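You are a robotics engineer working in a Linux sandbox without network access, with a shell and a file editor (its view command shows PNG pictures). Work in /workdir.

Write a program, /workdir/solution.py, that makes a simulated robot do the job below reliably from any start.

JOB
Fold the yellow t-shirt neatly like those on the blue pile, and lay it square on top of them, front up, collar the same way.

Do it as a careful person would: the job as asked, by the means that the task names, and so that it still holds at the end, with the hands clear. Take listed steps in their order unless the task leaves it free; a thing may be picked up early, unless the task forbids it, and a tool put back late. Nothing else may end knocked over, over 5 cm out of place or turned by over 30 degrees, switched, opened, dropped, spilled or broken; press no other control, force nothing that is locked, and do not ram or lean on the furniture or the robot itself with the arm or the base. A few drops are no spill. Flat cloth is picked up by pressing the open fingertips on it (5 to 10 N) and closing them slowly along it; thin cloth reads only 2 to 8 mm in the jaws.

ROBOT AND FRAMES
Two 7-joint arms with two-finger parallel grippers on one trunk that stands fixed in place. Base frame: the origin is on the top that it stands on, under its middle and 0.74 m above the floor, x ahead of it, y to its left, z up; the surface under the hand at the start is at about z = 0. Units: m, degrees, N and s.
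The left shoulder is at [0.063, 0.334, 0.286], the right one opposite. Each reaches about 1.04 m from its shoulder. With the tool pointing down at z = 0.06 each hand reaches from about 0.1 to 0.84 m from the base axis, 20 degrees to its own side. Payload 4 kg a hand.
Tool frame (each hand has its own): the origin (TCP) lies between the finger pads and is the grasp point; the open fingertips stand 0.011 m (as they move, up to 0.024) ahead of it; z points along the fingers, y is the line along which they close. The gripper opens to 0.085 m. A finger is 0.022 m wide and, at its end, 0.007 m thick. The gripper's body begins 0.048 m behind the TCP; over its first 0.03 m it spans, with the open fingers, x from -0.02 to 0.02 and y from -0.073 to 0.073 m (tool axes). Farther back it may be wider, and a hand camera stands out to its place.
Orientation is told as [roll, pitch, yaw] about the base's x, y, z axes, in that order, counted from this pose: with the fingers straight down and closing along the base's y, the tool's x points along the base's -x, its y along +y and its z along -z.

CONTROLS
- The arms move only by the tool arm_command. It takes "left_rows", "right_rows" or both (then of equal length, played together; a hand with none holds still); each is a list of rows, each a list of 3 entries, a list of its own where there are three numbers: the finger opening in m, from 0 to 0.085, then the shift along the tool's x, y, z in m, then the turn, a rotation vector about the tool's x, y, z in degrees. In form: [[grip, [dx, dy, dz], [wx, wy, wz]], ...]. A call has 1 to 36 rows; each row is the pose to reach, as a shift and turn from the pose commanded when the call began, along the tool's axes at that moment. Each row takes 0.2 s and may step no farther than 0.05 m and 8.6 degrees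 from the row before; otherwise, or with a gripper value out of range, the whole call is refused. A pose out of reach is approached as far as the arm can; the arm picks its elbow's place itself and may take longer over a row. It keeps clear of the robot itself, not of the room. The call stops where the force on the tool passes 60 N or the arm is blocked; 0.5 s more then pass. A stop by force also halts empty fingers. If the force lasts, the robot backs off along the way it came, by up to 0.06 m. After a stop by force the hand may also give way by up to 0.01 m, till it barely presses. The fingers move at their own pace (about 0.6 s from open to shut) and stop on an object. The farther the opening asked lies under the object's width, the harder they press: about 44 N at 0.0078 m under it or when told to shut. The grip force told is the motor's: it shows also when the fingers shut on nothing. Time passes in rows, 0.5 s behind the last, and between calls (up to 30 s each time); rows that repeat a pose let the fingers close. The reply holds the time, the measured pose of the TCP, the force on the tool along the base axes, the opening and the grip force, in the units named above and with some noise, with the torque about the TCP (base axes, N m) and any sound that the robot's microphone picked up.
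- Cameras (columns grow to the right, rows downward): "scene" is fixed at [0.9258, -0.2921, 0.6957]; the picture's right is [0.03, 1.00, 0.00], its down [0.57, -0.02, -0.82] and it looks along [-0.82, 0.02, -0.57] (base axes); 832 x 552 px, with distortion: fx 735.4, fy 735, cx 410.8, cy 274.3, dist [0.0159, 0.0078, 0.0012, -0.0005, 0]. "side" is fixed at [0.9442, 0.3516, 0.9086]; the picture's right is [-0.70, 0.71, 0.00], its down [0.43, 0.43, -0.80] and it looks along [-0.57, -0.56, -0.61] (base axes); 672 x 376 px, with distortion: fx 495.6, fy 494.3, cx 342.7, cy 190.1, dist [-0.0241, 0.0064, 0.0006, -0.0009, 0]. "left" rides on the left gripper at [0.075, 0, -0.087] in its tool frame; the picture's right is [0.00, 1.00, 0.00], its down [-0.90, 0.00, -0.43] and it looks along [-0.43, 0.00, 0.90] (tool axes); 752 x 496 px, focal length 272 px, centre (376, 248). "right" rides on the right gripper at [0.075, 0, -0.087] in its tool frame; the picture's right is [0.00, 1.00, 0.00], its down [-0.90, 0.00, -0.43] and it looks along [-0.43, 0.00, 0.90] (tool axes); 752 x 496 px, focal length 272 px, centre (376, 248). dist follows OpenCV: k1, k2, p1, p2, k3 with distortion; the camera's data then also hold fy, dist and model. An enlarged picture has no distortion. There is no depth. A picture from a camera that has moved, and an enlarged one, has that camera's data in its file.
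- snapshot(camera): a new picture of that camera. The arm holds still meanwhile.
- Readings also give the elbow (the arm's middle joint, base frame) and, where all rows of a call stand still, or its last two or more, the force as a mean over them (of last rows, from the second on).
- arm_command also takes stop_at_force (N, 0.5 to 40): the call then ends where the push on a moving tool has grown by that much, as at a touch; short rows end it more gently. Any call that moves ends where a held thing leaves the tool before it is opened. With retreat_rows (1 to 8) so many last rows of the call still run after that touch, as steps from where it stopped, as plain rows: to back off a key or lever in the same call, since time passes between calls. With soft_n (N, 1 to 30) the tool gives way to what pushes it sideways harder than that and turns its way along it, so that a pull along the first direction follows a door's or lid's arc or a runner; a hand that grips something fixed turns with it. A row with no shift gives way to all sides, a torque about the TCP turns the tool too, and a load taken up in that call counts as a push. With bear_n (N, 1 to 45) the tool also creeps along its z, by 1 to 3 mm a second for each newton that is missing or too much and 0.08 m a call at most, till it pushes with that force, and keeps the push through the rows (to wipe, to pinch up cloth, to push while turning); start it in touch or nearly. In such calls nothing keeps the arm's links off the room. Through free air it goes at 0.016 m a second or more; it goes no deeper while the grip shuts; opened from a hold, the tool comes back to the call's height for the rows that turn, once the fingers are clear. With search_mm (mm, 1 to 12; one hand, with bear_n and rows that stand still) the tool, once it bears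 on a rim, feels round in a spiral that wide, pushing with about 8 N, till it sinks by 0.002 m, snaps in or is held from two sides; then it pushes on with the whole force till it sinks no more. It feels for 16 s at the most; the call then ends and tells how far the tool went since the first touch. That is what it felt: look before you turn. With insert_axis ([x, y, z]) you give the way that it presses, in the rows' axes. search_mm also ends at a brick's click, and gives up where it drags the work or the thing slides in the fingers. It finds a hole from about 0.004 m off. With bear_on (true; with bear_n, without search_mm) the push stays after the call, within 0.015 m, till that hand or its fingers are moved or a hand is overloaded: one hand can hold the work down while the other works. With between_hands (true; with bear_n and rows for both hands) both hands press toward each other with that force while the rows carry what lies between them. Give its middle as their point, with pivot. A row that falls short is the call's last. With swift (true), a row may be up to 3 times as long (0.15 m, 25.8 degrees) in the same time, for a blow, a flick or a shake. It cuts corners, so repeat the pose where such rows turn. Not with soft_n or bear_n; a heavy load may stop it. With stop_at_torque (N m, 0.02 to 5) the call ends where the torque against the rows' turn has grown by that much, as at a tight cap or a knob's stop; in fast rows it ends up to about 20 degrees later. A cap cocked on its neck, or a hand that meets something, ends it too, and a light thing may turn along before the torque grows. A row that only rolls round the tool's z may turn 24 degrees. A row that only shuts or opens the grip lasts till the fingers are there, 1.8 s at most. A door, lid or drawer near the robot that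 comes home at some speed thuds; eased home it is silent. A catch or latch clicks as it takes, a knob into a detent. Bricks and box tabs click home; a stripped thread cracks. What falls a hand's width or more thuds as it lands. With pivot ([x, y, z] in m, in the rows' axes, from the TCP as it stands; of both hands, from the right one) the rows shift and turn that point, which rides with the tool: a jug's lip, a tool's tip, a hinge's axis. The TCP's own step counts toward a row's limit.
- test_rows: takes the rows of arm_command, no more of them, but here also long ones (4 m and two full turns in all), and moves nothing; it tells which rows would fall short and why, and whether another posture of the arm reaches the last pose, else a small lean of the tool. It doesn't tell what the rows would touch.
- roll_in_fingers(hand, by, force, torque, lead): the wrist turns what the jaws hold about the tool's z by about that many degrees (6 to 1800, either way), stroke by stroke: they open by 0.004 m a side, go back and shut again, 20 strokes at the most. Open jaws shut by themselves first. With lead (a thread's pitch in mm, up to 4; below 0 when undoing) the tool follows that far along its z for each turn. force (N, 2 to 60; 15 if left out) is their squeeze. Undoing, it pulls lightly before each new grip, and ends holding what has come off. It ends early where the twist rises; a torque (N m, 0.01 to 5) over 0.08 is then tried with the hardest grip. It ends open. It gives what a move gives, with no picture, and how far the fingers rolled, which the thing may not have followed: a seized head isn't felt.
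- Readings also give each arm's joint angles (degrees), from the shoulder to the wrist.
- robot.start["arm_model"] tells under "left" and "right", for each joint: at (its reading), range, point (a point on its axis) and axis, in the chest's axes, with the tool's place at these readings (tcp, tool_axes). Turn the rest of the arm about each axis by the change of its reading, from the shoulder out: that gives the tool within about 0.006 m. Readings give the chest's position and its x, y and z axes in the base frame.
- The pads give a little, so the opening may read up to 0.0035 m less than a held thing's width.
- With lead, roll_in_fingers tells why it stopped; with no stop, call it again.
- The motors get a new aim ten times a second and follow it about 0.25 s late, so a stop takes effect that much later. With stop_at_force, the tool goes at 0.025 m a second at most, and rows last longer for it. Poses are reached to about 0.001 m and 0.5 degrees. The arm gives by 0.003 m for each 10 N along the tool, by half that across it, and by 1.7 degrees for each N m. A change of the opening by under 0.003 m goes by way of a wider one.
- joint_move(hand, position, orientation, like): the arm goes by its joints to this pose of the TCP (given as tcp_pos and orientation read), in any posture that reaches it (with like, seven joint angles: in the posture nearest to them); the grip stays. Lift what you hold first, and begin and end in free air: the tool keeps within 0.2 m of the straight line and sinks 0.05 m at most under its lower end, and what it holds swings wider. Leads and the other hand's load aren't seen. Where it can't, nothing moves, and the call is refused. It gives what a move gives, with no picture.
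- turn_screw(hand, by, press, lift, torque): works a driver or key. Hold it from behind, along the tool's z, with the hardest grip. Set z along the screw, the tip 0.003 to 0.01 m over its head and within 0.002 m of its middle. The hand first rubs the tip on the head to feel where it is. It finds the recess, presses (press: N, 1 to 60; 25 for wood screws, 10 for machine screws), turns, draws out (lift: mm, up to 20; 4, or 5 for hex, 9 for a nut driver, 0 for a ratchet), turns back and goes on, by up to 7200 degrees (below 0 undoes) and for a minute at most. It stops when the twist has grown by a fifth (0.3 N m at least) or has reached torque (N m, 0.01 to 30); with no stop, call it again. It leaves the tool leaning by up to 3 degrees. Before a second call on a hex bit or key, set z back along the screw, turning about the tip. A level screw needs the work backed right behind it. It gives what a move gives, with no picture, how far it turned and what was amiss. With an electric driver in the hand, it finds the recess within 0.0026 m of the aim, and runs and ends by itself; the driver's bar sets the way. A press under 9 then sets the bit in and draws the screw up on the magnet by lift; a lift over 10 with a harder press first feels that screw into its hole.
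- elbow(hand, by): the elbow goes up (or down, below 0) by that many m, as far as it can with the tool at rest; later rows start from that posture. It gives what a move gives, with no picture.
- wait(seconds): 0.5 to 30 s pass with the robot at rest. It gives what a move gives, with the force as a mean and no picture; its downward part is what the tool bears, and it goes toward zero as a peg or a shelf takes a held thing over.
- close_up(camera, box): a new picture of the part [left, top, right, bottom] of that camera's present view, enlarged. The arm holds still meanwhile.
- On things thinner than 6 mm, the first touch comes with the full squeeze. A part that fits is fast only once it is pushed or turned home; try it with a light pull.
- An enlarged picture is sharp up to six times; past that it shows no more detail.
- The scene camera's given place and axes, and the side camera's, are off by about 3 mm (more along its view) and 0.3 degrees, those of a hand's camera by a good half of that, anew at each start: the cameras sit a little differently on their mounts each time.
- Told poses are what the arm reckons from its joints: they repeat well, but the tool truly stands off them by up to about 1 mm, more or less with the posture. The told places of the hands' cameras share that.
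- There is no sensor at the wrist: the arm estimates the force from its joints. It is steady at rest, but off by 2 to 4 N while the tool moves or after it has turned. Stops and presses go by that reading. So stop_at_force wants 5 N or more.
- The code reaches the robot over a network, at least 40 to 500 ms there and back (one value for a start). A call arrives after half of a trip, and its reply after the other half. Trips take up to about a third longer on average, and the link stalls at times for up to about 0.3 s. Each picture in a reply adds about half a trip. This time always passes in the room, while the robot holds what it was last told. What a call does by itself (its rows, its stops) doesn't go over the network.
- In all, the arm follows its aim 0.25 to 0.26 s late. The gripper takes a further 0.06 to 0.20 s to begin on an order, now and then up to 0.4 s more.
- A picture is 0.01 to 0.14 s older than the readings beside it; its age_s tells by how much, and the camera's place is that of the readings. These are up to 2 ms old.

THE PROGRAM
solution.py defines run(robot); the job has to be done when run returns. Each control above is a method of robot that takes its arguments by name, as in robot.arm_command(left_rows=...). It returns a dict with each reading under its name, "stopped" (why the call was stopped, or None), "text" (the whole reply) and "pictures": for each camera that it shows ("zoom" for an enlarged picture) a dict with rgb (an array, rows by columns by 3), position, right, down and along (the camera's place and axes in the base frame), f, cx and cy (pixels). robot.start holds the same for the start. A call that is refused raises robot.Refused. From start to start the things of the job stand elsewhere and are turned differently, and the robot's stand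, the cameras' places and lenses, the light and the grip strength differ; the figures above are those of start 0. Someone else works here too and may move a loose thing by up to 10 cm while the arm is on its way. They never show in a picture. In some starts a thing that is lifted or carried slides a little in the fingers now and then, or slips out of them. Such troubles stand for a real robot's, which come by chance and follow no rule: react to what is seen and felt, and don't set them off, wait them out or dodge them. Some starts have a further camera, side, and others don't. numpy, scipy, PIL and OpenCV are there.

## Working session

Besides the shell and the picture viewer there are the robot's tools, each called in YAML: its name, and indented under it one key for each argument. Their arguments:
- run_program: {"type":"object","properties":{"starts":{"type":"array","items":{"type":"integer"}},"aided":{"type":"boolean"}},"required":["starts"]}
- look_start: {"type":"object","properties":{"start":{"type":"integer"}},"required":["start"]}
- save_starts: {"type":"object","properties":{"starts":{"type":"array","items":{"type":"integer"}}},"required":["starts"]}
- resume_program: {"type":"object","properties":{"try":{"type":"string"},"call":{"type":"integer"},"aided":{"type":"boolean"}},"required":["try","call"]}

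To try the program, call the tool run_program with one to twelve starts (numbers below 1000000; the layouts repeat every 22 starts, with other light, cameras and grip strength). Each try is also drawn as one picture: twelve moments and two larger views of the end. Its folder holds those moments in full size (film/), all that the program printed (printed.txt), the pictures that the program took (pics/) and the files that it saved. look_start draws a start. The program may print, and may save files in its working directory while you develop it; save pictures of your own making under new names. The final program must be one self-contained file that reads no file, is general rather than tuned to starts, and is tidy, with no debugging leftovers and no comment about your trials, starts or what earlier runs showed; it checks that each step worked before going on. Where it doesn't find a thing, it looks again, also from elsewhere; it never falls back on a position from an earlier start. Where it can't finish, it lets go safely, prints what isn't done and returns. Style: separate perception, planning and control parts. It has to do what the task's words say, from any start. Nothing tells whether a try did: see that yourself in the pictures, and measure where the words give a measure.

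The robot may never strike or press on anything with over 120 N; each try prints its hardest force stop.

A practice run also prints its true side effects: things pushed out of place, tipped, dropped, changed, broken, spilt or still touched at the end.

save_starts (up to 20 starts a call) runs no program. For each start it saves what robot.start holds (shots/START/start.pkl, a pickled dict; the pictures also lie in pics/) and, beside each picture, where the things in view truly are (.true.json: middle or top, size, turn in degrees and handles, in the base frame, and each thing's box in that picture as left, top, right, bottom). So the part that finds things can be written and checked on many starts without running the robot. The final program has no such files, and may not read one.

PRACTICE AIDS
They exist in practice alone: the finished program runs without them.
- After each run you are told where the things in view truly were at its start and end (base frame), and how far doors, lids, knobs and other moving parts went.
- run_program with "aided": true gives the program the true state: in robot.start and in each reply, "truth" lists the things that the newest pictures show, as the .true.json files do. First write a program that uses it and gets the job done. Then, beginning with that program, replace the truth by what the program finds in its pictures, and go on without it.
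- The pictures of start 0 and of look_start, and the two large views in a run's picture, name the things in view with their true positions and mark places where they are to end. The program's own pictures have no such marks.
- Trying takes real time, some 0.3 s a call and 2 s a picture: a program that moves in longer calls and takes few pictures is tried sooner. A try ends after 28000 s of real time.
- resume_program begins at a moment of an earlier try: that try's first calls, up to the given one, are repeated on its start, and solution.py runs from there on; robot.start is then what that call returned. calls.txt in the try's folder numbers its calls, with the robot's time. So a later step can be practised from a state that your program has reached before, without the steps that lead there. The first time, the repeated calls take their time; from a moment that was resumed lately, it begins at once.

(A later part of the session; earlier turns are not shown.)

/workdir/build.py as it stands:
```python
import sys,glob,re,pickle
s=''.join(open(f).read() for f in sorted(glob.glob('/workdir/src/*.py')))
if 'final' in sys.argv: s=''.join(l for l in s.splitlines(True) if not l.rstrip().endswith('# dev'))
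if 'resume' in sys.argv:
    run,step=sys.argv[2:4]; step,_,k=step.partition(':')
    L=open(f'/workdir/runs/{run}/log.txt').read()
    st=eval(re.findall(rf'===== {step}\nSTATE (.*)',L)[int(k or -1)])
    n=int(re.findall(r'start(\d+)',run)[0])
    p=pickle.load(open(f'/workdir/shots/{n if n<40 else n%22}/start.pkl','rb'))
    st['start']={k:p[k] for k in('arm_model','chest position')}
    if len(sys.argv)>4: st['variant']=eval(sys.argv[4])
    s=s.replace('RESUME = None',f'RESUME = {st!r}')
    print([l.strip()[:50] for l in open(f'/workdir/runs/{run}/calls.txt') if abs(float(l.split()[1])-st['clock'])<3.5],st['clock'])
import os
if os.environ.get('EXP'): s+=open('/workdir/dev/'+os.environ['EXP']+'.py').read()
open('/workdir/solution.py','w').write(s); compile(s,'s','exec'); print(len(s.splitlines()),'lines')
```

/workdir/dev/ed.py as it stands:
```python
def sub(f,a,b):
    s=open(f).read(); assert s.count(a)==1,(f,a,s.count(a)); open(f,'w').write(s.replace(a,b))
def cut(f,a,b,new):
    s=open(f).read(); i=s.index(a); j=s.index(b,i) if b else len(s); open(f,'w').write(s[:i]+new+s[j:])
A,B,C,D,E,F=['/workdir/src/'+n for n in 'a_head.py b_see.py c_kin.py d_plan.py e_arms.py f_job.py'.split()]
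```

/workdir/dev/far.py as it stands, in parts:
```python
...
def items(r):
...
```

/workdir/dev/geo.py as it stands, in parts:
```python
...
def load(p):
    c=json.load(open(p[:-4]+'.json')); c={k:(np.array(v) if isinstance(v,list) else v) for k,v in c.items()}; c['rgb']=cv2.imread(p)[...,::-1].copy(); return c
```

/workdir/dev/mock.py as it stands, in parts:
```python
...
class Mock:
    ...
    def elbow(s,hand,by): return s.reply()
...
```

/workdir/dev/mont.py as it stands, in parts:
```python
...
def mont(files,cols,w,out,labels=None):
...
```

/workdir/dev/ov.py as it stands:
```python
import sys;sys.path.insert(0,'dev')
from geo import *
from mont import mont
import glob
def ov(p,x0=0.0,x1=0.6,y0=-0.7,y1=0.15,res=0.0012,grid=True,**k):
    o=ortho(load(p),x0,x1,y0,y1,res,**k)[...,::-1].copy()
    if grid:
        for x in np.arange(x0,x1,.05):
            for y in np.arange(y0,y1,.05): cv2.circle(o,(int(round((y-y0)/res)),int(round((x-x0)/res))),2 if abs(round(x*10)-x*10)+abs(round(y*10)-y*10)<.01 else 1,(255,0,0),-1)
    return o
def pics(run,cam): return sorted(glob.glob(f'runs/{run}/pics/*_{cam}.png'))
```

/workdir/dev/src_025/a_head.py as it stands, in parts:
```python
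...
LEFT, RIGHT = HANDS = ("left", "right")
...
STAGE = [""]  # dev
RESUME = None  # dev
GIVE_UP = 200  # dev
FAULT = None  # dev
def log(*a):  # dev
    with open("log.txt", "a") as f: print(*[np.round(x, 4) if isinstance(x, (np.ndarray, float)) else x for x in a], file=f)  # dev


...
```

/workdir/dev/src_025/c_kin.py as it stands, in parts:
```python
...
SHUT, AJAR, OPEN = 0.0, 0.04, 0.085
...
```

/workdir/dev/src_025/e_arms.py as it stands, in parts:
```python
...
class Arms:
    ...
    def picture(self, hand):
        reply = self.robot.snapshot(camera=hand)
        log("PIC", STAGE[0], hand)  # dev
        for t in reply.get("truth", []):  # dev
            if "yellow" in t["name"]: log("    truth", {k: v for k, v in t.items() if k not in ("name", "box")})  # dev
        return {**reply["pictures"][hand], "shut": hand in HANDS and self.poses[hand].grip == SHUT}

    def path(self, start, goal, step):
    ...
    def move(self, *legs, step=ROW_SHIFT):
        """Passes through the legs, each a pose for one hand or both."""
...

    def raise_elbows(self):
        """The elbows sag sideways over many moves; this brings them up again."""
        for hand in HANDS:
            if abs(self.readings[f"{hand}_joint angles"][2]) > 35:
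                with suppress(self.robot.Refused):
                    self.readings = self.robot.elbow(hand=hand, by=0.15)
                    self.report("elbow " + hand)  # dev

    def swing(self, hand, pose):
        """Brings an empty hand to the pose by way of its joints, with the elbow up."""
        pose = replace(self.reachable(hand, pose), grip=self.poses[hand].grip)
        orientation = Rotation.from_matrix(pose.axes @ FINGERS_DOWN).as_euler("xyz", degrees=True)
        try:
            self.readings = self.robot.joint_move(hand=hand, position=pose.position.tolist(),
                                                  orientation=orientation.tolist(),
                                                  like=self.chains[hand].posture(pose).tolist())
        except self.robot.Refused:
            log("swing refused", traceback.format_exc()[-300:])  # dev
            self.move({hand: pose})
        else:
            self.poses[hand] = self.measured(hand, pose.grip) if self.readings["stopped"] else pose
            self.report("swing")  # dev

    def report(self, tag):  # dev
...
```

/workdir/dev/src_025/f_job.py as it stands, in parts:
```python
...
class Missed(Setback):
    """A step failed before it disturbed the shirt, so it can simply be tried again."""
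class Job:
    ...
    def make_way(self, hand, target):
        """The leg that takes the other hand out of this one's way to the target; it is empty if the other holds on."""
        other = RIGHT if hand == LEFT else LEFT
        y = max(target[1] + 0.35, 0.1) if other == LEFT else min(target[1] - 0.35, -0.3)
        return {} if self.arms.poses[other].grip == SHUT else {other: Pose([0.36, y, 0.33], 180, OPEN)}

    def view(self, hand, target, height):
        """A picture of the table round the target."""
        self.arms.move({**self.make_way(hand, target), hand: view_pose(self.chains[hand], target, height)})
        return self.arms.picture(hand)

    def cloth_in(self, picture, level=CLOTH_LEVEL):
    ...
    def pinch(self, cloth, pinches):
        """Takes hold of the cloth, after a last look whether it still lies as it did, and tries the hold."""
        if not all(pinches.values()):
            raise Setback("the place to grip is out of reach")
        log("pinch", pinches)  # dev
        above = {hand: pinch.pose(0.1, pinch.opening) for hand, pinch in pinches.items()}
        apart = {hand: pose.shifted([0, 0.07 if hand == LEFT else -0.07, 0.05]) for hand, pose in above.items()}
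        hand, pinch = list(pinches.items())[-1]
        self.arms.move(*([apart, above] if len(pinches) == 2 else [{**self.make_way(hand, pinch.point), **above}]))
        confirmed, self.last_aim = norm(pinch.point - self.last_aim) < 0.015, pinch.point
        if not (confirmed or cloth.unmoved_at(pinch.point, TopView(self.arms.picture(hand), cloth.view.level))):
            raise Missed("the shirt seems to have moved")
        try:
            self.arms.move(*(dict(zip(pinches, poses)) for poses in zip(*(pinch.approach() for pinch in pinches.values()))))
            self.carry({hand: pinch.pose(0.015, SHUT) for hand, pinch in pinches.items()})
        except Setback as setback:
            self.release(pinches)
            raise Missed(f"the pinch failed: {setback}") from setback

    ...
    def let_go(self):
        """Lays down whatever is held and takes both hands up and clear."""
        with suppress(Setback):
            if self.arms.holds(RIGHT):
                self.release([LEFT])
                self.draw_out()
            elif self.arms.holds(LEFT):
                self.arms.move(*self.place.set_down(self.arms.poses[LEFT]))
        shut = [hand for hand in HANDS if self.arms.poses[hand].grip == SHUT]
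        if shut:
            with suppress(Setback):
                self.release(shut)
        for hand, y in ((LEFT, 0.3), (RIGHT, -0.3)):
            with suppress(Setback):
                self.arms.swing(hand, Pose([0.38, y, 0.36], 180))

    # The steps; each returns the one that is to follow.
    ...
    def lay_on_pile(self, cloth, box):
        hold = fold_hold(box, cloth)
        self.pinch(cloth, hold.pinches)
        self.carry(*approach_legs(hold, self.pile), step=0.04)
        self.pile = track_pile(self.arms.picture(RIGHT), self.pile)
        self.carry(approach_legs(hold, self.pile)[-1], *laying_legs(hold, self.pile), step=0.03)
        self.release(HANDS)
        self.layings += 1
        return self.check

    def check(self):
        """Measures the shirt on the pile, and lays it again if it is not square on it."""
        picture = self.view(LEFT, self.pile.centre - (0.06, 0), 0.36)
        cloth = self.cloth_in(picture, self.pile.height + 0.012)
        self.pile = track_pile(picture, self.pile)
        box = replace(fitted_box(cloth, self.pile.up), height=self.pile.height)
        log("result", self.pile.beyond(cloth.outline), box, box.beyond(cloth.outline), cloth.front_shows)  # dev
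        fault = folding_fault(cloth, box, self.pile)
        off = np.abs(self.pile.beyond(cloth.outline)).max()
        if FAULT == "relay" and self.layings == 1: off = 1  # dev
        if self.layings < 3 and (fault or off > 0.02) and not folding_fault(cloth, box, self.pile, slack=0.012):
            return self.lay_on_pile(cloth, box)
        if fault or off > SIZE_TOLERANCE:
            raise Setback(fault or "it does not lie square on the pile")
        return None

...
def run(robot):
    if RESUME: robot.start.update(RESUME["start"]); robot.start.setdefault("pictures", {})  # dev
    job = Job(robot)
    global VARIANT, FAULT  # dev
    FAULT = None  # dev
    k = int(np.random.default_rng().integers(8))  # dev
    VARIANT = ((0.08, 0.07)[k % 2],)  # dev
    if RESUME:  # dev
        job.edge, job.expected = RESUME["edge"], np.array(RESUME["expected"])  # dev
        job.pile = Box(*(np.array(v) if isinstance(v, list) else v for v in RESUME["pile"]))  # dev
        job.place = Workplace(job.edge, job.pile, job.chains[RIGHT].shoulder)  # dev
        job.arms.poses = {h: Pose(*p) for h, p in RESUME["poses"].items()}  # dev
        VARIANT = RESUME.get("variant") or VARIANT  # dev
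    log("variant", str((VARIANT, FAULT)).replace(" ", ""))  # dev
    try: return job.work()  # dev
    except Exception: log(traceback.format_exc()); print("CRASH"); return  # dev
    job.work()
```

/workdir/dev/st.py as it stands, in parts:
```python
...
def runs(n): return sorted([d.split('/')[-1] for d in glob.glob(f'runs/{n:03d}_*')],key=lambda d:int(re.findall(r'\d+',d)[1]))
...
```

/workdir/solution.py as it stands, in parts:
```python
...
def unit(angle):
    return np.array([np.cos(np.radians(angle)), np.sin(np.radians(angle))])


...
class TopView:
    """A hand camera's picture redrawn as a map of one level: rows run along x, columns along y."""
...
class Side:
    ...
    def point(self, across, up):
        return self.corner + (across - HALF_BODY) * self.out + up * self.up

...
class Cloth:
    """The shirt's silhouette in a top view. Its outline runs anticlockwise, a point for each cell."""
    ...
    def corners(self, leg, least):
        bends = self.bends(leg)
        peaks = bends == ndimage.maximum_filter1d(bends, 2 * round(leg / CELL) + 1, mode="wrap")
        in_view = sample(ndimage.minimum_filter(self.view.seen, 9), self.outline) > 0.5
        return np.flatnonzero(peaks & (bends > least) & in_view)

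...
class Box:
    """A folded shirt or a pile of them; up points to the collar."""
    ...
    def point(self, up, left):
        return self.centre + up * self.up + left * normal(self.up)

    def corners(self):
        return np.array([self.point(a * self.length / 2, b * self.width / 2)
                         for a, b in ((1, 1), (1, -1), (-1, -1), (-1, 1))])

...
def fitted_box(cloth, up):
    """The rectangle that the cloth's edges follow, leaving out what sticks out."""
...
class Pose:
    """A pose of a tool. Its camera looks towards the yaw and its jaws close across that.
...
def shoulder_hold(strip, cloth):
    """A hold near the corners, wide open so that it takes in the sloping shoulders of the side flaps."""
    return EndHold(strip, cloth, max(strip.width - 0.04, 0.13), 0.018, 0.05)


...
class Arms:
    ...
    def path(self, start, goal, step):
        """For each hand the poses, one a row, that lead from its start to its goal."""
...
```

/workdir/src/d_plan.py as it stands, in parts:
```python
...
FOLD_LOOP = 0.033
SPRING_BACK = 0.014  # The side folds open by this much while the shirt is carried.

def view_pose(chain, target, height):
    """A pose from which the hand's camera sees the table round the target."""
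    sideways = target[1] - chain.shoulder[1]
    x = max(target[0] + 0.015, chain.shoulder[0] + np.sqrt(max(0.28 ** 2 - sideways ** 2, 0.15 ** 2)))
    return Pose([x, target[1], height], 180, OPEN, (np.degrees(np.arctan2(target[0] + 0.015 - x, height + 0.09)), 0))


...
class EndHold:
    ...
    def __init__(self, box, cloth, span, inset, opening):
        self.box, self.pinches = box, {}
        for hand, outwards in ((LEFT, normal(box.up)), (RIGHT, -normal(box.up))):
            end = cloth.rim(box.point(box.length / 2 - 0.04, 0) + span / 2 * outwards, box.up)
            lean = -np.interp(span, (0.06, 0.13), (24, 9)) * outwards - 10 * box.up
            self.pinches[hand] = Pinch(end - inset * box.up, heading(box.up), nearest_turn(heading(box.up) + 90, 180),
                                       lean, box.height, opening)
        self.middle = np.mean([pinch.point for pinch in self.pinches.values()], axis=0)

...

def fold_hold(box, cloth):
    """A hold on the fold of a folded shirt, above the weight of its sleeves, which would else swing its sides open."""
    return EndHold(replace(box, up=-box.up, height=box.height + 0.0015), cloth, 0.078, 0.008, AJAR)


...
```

View /workdir/dev/m.png

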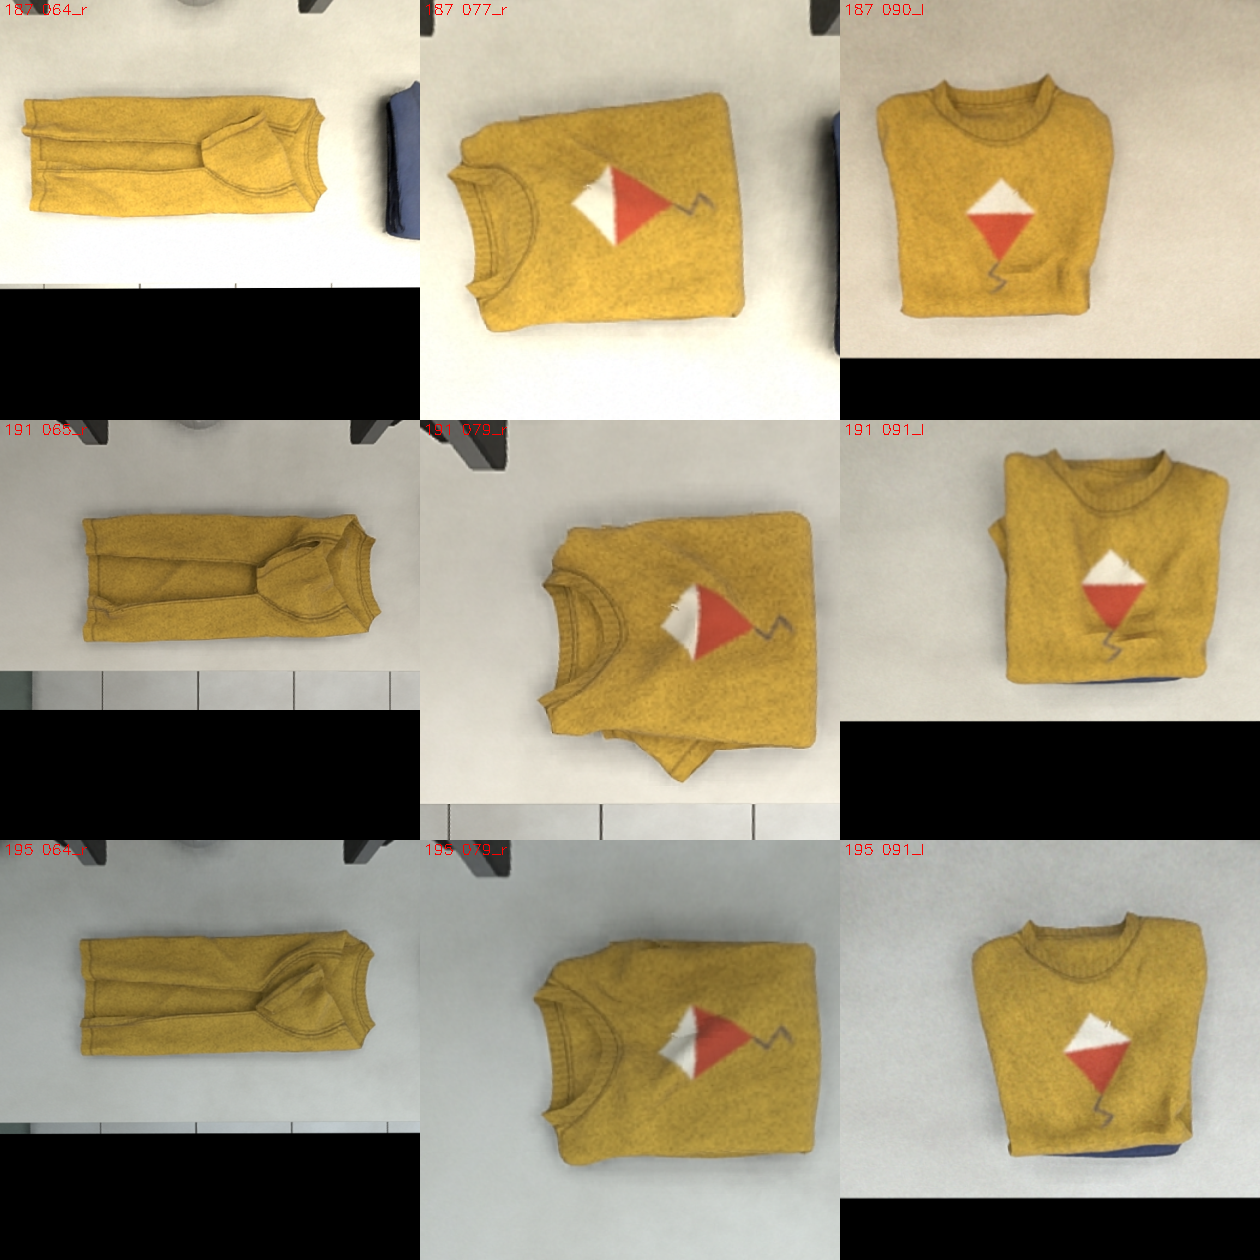

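View /workdir/runs/026_start214/film.png

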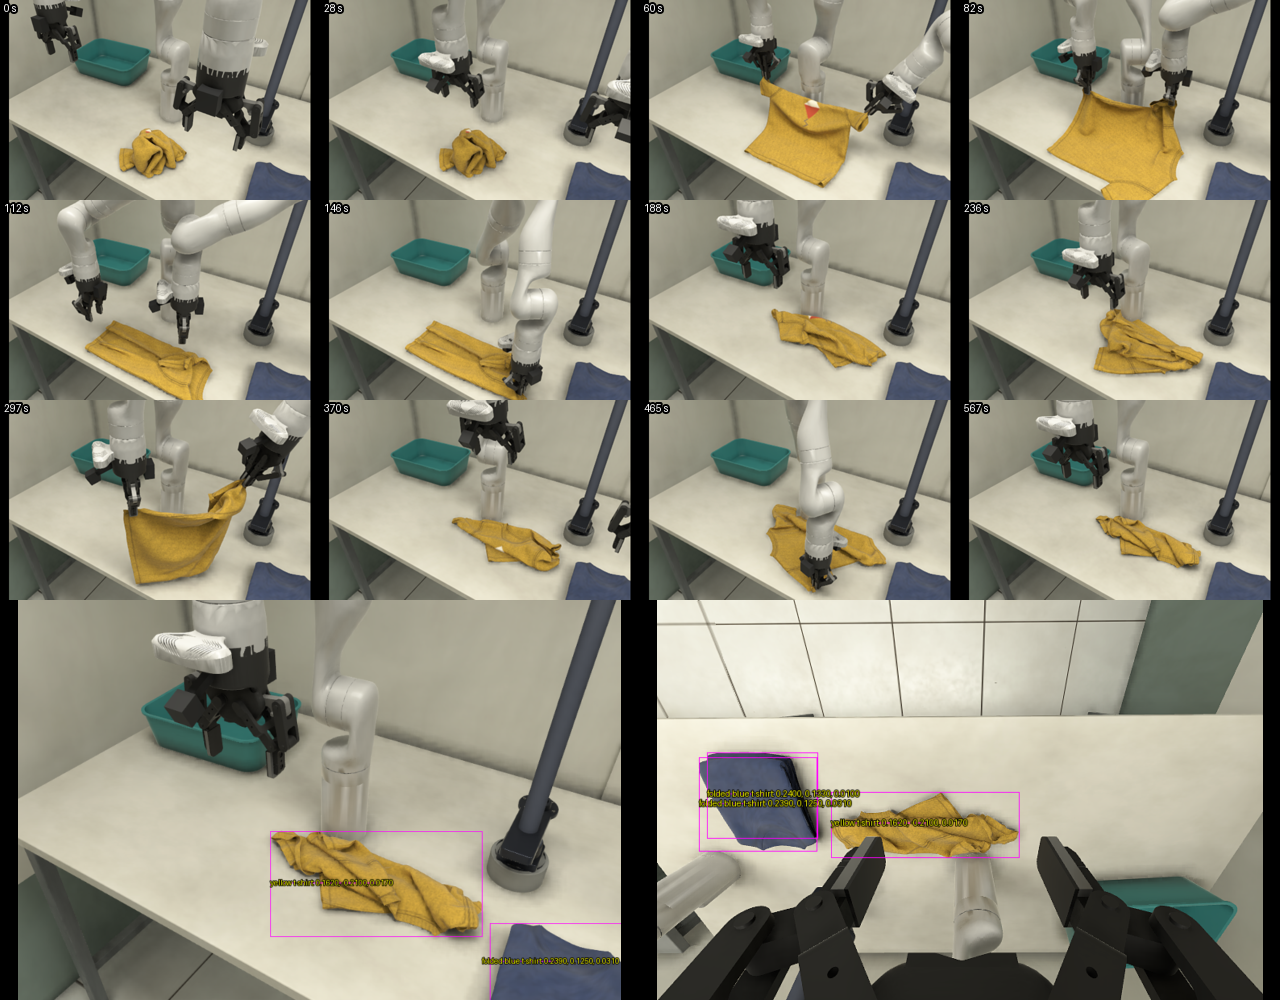

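```bash
cd /workdir && cat > dev/sh.py <<'E'
import sys; sys.path.insert(0,'dev')
from st import *
import solution as S
S.log=lambda *a:None
ims=[];lab=[]
for n in map(int,sys.argv[1:]):
  for r in runs(n):
    fs=sorted(f for f in glob.glob(f'runs/{r}/pics/*right.png') if '/000_' not in f)
    for f in fs[6:14]:
        c=S.Cloth(S.TopView(load(f),.008),.52)
        if not c.found or not c.whole: continue
        b=S.fitted_box(c,S.unit(90))
        if abs(b.length-.42)<.03 and abs(b.width-.18)<.025: break
    else: continue
    h=S.shoulder_hold(b,c); p=b.point(b.length/2-.09,0); res=.22/250
    im=ov(f,p[0]-.11,p[0]+.11,p[1]-.11,p[1]+.11,res=res,z=.012,grid=False)
    for q in h.pinches.values():
        B=S.Box(q.point,b.up,q.opening,.022)
        cv2.polylines(im,[np.int32((B.corners()-p+.11)[:,::-1]/res)],True,(255,0,0),1)
    ims.append(im); lab.append(r[9:])
mont(ims,6,250,'dev/m.png',lab)
E
python3 dev/sh.py 25 26
```

```text
(no output)
```

View /workdir/dev/m.png

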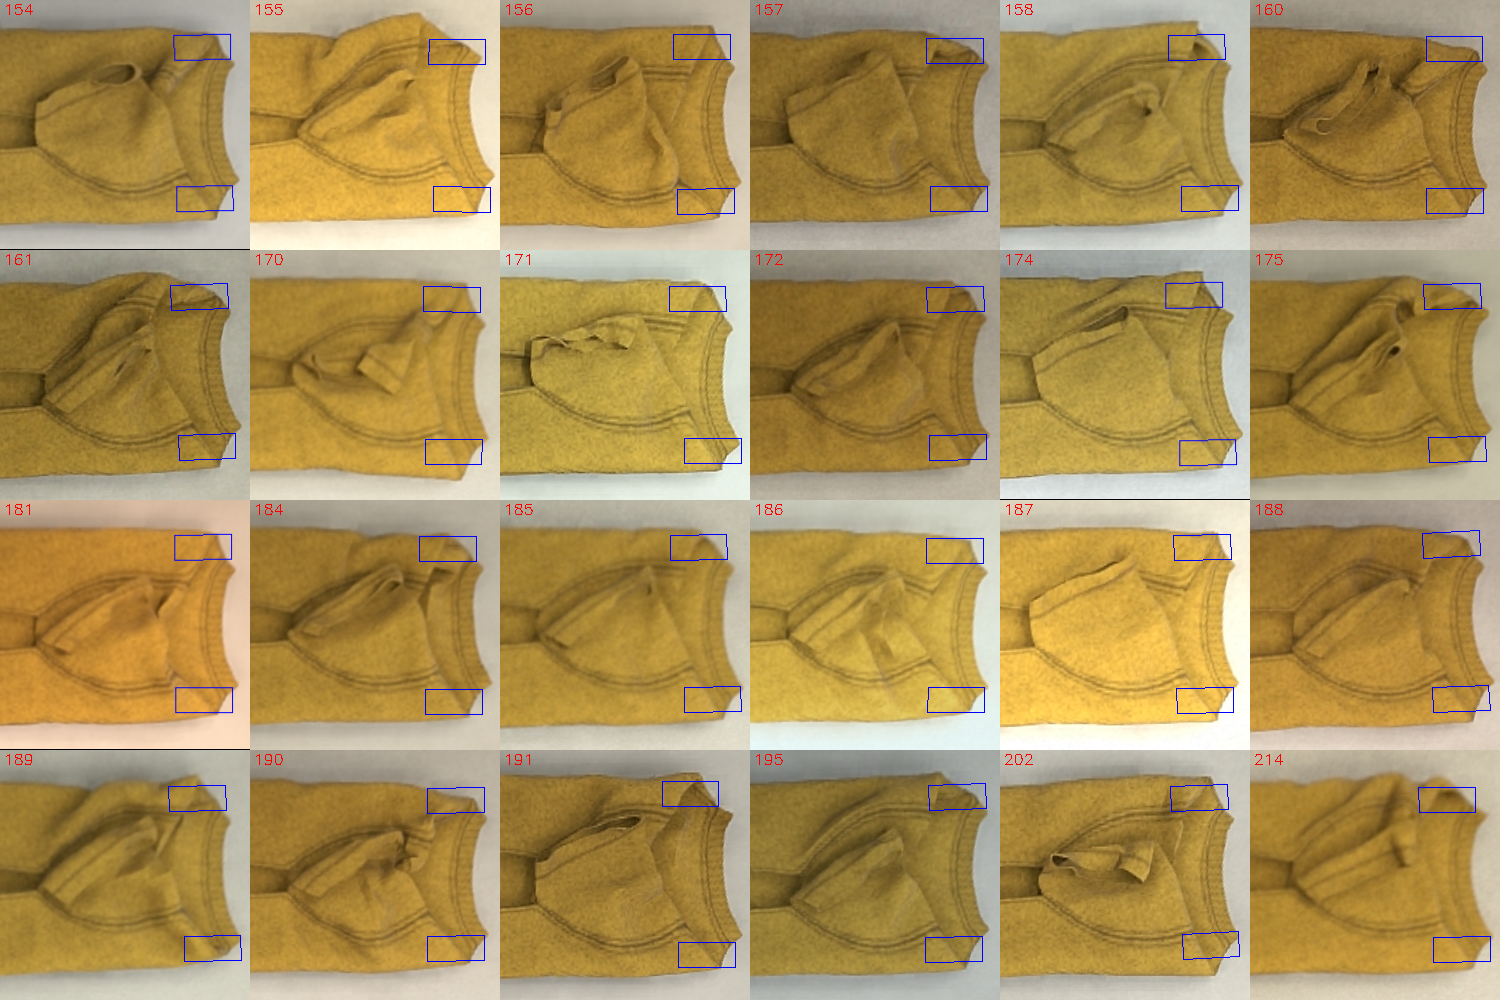

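```bash
cd /workdir && python3 - <<'E'
import sys; sys.path.insert(0,'dev')
from ed import *
sub('build.py',"import os\n","""if 'manual' in sys.argv:
    n,step,E,Yp,ex=sys.argv[2:7]; n=int(n); E=float(E)
    p=pickle.load(open(f'/workdir/shots/{n%22}/start.pkl','rb'))
    st=dict(step=step,edge=E,pile=[[E-.176,float(Yp)],[-1.,-.02],.229,.187,.042],expected=eval(ex),start={k:p[k] for k in('arm_model','chest position')})
    if len(sys.argv)>7: st['variant']=eval(sys.argv[7])
    s=s.replace('RESUME = None',f'RESUME = {st!r}')
import os
""")
sub(F,'''        job.arms.poses = {h: Pose(*p) for h, p in RESUME["poses"].items()}  # dev''','''        job.arms.poses.update({h: Pose(*p) for h, p in RESUME.get("poses", {}).items()}); job.arms.readings.setdefault("stopped", None); job.arms.readings.setdefault("text", ""); job.arms.report("resume")  # dev''')
E
python3 build.py manual 214 fold_in_half 0.42 0.125 "[0.28,-0.26]" && sed -i 's/^GIVE_UP = 200/GIVE_UP = 100/' solution.py; grep -A12 "^strip" runs/025_start170/log.txt | cut -c1-220
```

```text
1320 lines
strip Box(centre=array([ 0.3  , -0.286]), up=array([0.011, 1.   ]), length=0.4200090527263275, width=0.174050982723496, height=0.0) [0.009 0.007 0.001 0.002]
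pinch {'left': Pinch(point=array([ 0.236, -0.098]), out=89.35647914836228, yaw=179.35647914836227, lean=array([  8.887, -10.1  ]), level=0.0, opening=0.05), 'right': Pinch(point=array([ 0.37 , -0.097]), out=89.3564791483
    clearance 0.0274
[work/fold_in_half/pinch rows 7] t=120.0 wall=1011
    l [ 0.234 -0.096  0.126] yaw 179 [  9. -10.] F [-0.3, 2.8, 1.9] gap 0.0505 0.0 q [ 69  26  -3 112  13  30 -81] err 0.0007
    r [ 0.371 -0.095  0.126] yaw 179 [ -9. -10.] F [6.5, -2.1, -1.2] gap 0.0505 0.1 q [ 20  37 -29  99  20  64 -57] err 0.0006
PIC fold_in_half right
    truth {'centre': [0.306, -0.271, 0.009], 'corners': [[0.23, -0.083, 0.009], [0.225, -0.499, 0.013], [0.391, -0.496, 0.002], [0.397, -0.087, 0.005]], 'top_z': 0.043, 'own_corners': [[0.321, -0.489, 0.017], [0.274, -0.
    changed 0.0256 seen 1.0
    clearance 0.0274
[work/fold_in_half/pinch rows 9] t=123.6 wall=1049
    l [ 0.235 -0.096  0.028] yaw 179 [  9. -10.] F [1.3, 1.1, 5.6] gap 0.0041 42.8 q [ 73  39   3 117  16  12 -85] err 0.0019
    r [ 0.372 -0.095  0.028] yaw 179 [ -9. -10.] F [5.2, -1.9, 4.8] gap 0.0057 12.0 q [ 22  47 -25 103  26  50 -62] err 0.0018
```

resume_program:
  try: "026_start214"
  call: 54
  aided: true

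```text
start 214: the program ran to its end; ended at 139 s after 5 calls; force stops 0; side effects: none; picture: runs/027_start214/film.png
truly, at the start (base frame, m): yellow t-shirt middle [0.286, -0.278, 0.035], its own corners (two of the hem, then the upper outer ends) [[0.331, -0.268, 0.003], [0.29, -0.265, 0.001], [0.233, -0.211, 0.001], [0.316, -0.378, 0.001]], the middle of its top edge [0.234, -0.298, 0.007], 21% lying open; folded blue t-shirt middle [0.239, 0.125, 0.031], turned 91.0 degrees
truly, at the end (base frame, m): yellow t-shirt middle [0.302, -0.272, 0.009], its own corners (two of the hem, then the upper outer ends) [[0.332, -0.49, 0.013], [0.269, -0.496, 0.008], [0.336, -0.168, 0.017], [0.288, -0.145, 0.039]], the middle of its top edge [0.301, -0.078, 0.002], 47% lying open; folded blue t-shirt middle [0.239, 0.125, 0.031], turned 91.0 degrees; folded blue t-shirt middle [0.24, 0.133, 0.01], turned 89.0 degrees
Setback in fold_in_half: a move ended early (out of reach).
GAVE UP
```

```bash
cd /workdir && grep -v "STATE\|truth" runs/027_start214/log.txt | cut -c1-600; grep -h -A2 "fold_in_half/look" runs/025_start1{58,70,71,55}/log.txt | cut -c1-200
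```

```text
[ resume] t=112.0 wall=567
    l [ 0.272 -0.181  0.15 ] yaw 120 [-0. -0.] F [-0.6, 1.2, 2.1] gap 0.04 0.0 q [ 60  42 -12  77   9  63 -14] err 0.0000
    r [ 0.334 -0.473  0.15 ] yaw 90 [-0. -0.] F [-0.5, 0.2, 0.8] gap 0.0404 0.1 q [-155  -34 -100  123  -40   57  -13] err 0.0000
variant ((0.07,),None)
===== fold_in_half
[work/fold_in_half/look/view rows 11] t=115.1 wall=573
    l [0.359 0.1   0.332] yaw 180 [0. 0.] F [-0.8, 0.0, 4.2] gap 0.0852 0.1 q [ 40   9   3  92   0  79 -37] err 0.0019
    r [ 0.332 -0.26   0.331] yaw 180 [-5.  0.] F [-0.8, -1.2, 1.8] gap 0.0852 0.1 q [-92  -8 -92 101  -9  84   2] err 0.0011
PIC fold_in_half right
strip Box(centre=array([ 0.296, -0.288]), up=array([-0.006,  1.   ]), length=0.4190913119691695, width=0.17176138143130315, height=0.0) [0.012 0.006 0.004 0.001]
pinch {'left': Pinch(point=array([ 0.229, -0.105]), out=90.35844581517769, yaw=180.35844581517767, lean=array([ 9.062, -9.944]), level=0.0, opening=0.05), 'right': Pinch(point=array([ 0.361, -0.091]), out=90.35844581517769, yaw=180.35844581517767, lean=array([ -8.937, -10.056]), level=0.0, opening=0.05)}
    clearance 0.026
[work/fold_in_half/pinch rows 8] t=121.5 wall=580
    l [ 0.228 -0.084  0.139] yaw 180 [  9. -10.] F [-1.2, 2.2, 3.2] gap 0.0501 0.1 q [120  43  76 115 -56  51 -18] err 0.0228
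    r [ 0.363 -0.088  0.127] yaw 180 [ -9. -10.] F [-1.0, -1.4, -1.4] gap 0.0501 0.0 q [-108  -45 -122   99  -32   71   -4] err 0.0013
    NOTE ["left hand out of reach, approached as far as the arm can: row 8 (row 8: the arm would meet the robot's body; short by 0.023 m and 0.0 degrees)"]
Setback in fold_in_half: a move ended early (out of reach).
[work/let_go/swing swing] t=133.0 wall=591
    l [0.38 0.3  0.36] yaw 180 [0. 0.] F [-0.4, 0.4, 2.4] gap 0.0501 0.0 q [18  1 14 96  0 83 -5] err 0.0004
    r [ 0.363 -0.088  0.127] yaw 181 [ -9. -10.] F [-0.3, -1.5, -1.6] gap 0.0501 0.1 q [-108  -45 -122   99  -32   71   -4] err 0.0004
[work/let_go/swing swing] t=139.3 wall=598
    l [0.38 0.3  0.36] yaw 180 [0. 0.] F [0.4, 1.5, 3.7] gap 0.0501 0.0 q [18  1 14 96  0 83 -5] err 0.0003
    r [ 0.38  -0.301  0.359] yaw 180 [0. 0.] F [-1.5, -0.7, 0.6] gap 0.0501 0.0 q [ -5   2 -11  95   0  83  -6] err 0.0009
===== take_sleeve
[work/fold_in_half/look/view rows 11] t=104.0 wall=813
    l [0.36  0.101 0.33 ] yaw 180 [0. 0.] F [-4.3, -0.4, 7.0] gap 0.0852 0.0 q [ 39   9   3  92  -1  78 -37] err 0.0011
    r [ 0.34  -0.308  0.331] yaw 180 [-5.  0.] F [1.9, -1.6, -0.1] gap 0.0852 0.1 q [-15   0 -19 102   0  82  -4] err 0.0014
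--
[work/fold_in_half/look/view rows 11] t=116.5 wall=1005
    l [0.36 0.1  0.33] yaw 180 [0. 0.] F [1.5, 1.3, 1.0] gap 0.0853 0.1 q [ 40  10   4  92  -1  79 -36] err 0.0006
    r [ 0.34  -0.312  0.33 ] yaw 180 [-5.  0.] F [5.6, -2.0, -0.5] gap 0.0853 0.1 q [-19   0 -22 102   0  82  -3] err 0.0003
--
[work/fold_in_half/look/view rows 11] t=102.2 wall=792
    l [0.36 0.1  0.33] yaw 180 [0. 0.] F [-1.2, -5.4, -1.7] gap 0.0852 0.0 q [ 44   9   9  92  -2  79 -35] err 0.0005
    r [ 0.34  -0.309  0.33 ] yaw 180 [-6.  0.] F [3.7, -1.0, -3.3] gap 0.0849 0.0 q [-20   1 -24 101   0  83  -4] err 0.0004
--
[work/fold_in_half/look/view rows 11] t=99.1 wall=801
    l [0.36 0.1  0.33] yaw 180 [0. 0.] F [3.6, 1.8, 0.2] gap 0.0851 0.0 q [ 37  10   0  92   0  79 -37] err 0.0003
    r [ 0.338 -0.296  0.33 ] yaw 180 [-1.  0.] F [-3.0, -3.1, -3.0] gap 0.0851 0.1 q [-25  -2 -30 104  -1  79  -5] err 0.0005
```

```bash
cd /workdir && cat > dev/t.py <<'E'
import sys; sys.path.insert(0,'dev')
from st import *
ims=[];lab=[]
r='026_start214'
fs=sorted(f for f in glob.glob(f'runs/{r}/pics/*.png') if '/000_' not in f)
for f in fs[20:]:
    p=load(f)
    if p['position'][2]<.3: continue
    ims.append(ov(f,0.02,.5,-.68,.12,res=.002,z=.004,grid=False)); lab.append(f.split('/')[-1][:5]+' %.2f'%p['position'][2])
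print(len(ims))
mont(ims,5,310,'dev/m.png',lab)
E
python3 dev/t.py
```

```text
33
```

View /workdir/dev/m.png

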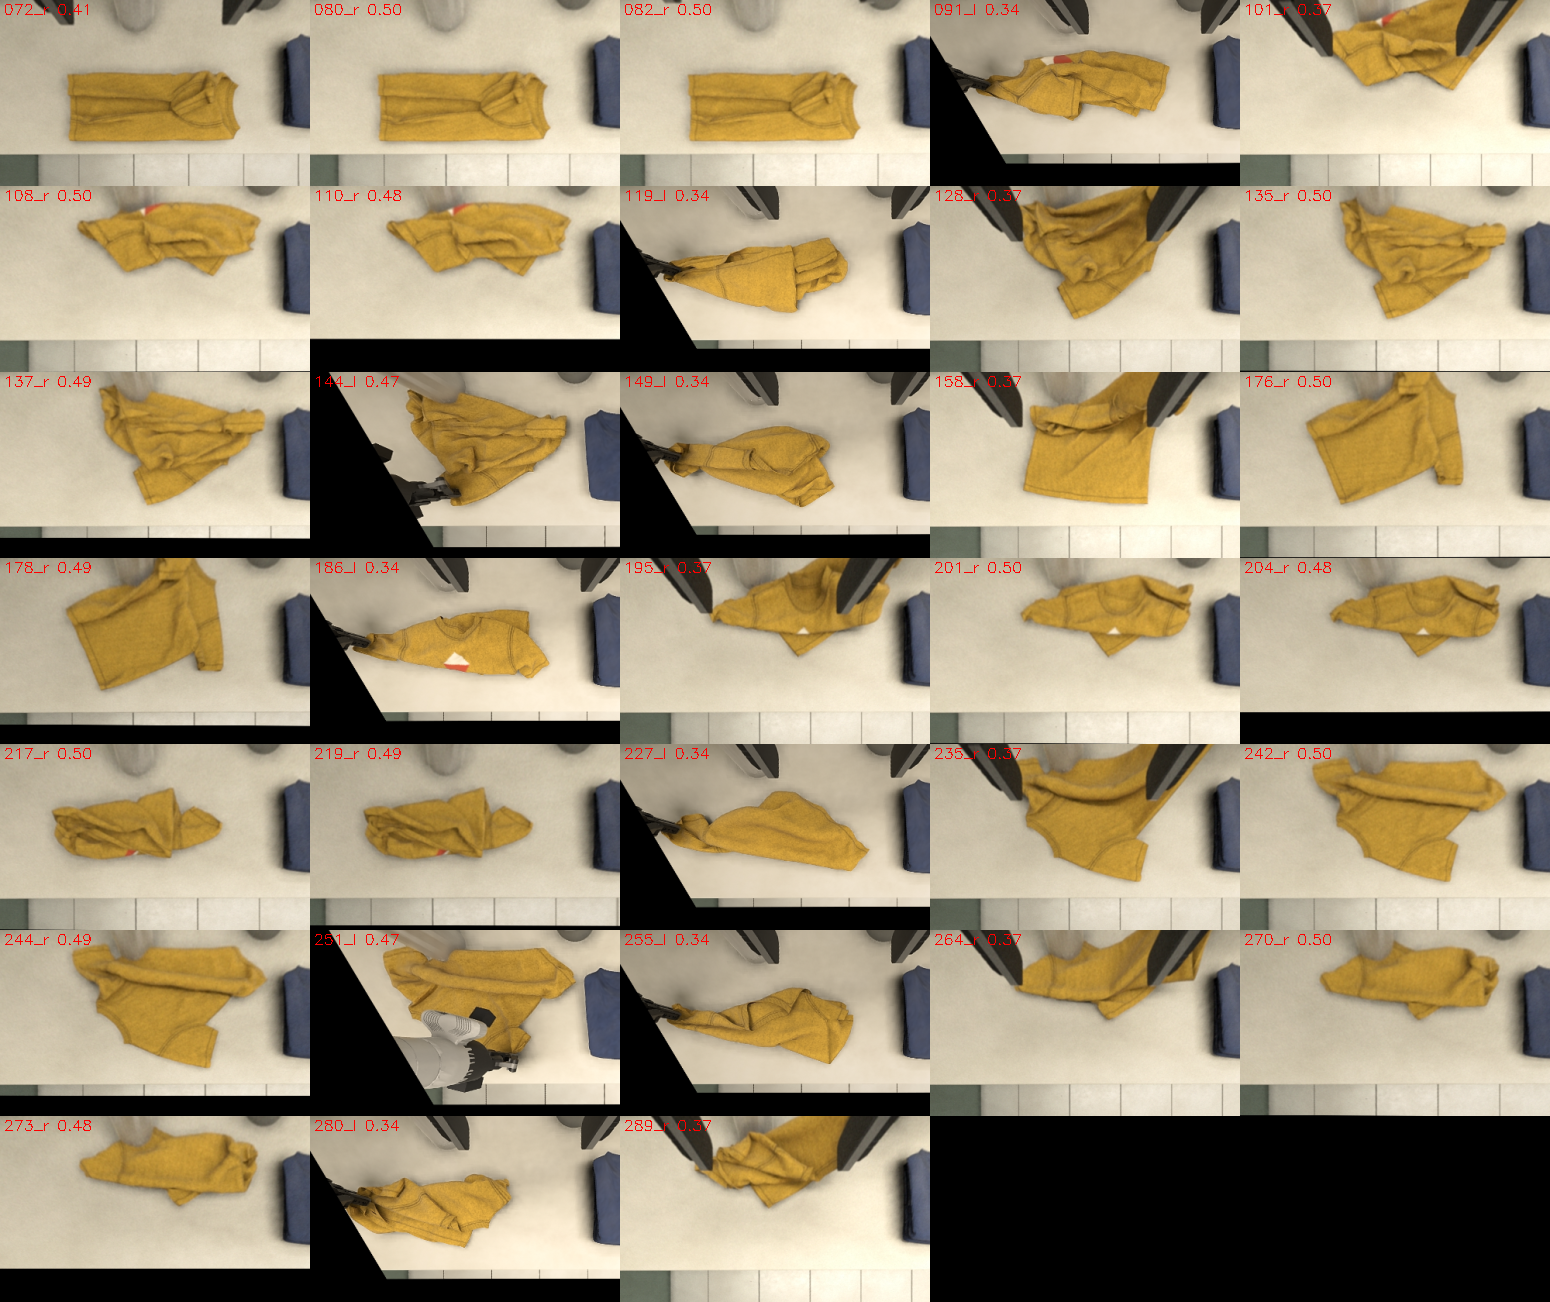

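```bash
cd /workdir && python3 - <<'E'
import sys; sys.path.insert(0,'dev')
from ed import *
cut(E,"    def raise_elbows(self):","    def swing(",'''    def raise_elbows(self):
        """The elbows sag sideways over many moves; this brings them up again. Open hands have to be in free air."""
        for hand, pose in self.poses.items():
            sag = abs(self.readings[f"{hand}_joint angles"][2])
            if pose.grip != SHUT and sag > 55:
                self.swing(hand, pose)
            elif pose.grip == SHUT and sag > 35:
                with suppress(self.robot.Refused):
                    self.readings = self.robot.elbow(hand=hand, by=0.15)
                    self.report("elbow " + hand)  # dev

''')
sub(E,'''            if "yellow" in t["name"]: log("    truth", {k: v for k, v in t.items() if k not in ("name", "box")})  # dev
''','''            if "yellow" in t["name"]: log("    truth", {k: v for k, v in t.items() if k not in ("name", "box")})  # dev
            elif "blue" in t["name"] and STAGE[0] == "check": log("    blue", {k: v for k, v in t.items() if k not in ("name", "box")})  # dev
''')
sub(F,'''hand: view_pose(self.chains[hand], target, height)})
        return''','''hand: view_pose(self.chains[hand], target, height)})
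        self.arms.raise_elbows()
        return''')
sub(F,'''        self.arms.move(*([apart, above] if len(pinches) == 2 else [{**self.make_way(hand, pinch.point), **above}]))
''','''        try:
            self.arms.move(*([apart, above] if len(pinches) == 2 else [{**self.make_way(hand, pinch.point), **above}]))
        except Setback as setback:
            self.park(pinches)
            raise Missed(f"the way to the shirt is blocked: {setback}") from setback
''')
sub(F,'''        for hand, y in ((LEFT, 0.3), (RIGHT, -0.3)):
            with suppress(Setback):
                self.arms.swing(hand, Pose([0.38, y, 0.36], 180))
''','''        self.park(HANDS)

    def park(self, hands):
        for hand in hands:
            with suppress(Setback):
                self.arms.swing(hand, Pose([0.38, 0.3 if hand == LEFT else -0.3, 0.36], 180))
''')
sub(D,"np.interp(span, (0.06, 0.13), (24, 9))","np.interp(span, (0.03, 0.13), (30.5, 9))")
sub(D,"def fold_hold(box, cloth):","def fold_hold(box, cloth, span):")
sub(D,"cloth, 0.078, 0.008, AJAR)","cloth, span, 0.008, AJAR)")
sub(F,"hold = fold_hold(box, cloth)","hold = fold_hold(box, cloth, VARIANT[self.layings])")
sub(D,"SPRING_BACK = 0.014","SPRING_BACK = 0.004")
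sub(F,'''    FAULT = None  # dev
    k =''','''    FAULT = "relay"  # dev
    k =''')
sub(F,"VARIANT = ((0.08, 0.07)[k % 2],)","VARIANT = ((0.055, 0.075, 0.04), (0.075, 0.055, 0.04))[k % 2]")
sub(F,'''        if FAULT == "relay" and self.layings == 1: off = 1  # dev
''','''        if FAULT == "relay": return self.lay_on_pile(cloth, box) if self.layings < len(VARIANT) else None  # dev
''')
E
python3 build.py && python3 dev/mock.py 0 3 4 6 7 17 20| tail -30
```

```text
1332 lines
Done: the shirt lies folded on the pile.
0 t=171 {('pick_up', 'arms'): 0.017, ('check', 'arms'): 0.023}
Done: the shirt lies folded on the pile.
3 t=173 {('pick_up', 'arms'): 0.018, ('pick_up', 'self'): 0.022, ('check', 'arms'): 0.022, ('check', 'self'): 0.018}
Done: the shirt lies folded on the pile.
4 t=172 {('pick_up', 'arms'): 0.016, ('check', 'arms'): 0.023}
Done: the shirt lies folded on the pile.
6 t=171 {('pick_up', 'arms'): 0.022, ('check', 'arms'): 0.023}
Done: the shirt lies folded on the pile.
7 t=173 {('pick_up', 'arms'): 0.018, ('check', 'arms'): 0.023}
Done: the shirt lies folded on the pile.
17 t=173 {('pick_up', 'arms'): 0.016, ('check', 'arms'): 0.023}
Done: the shirt lies folded on the pile.
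20 t=172 {('turn_over', 'arms'): 0.019, ('pick_up', 'arms'): 0.021, ('check', 'arms'): 0.023}
```

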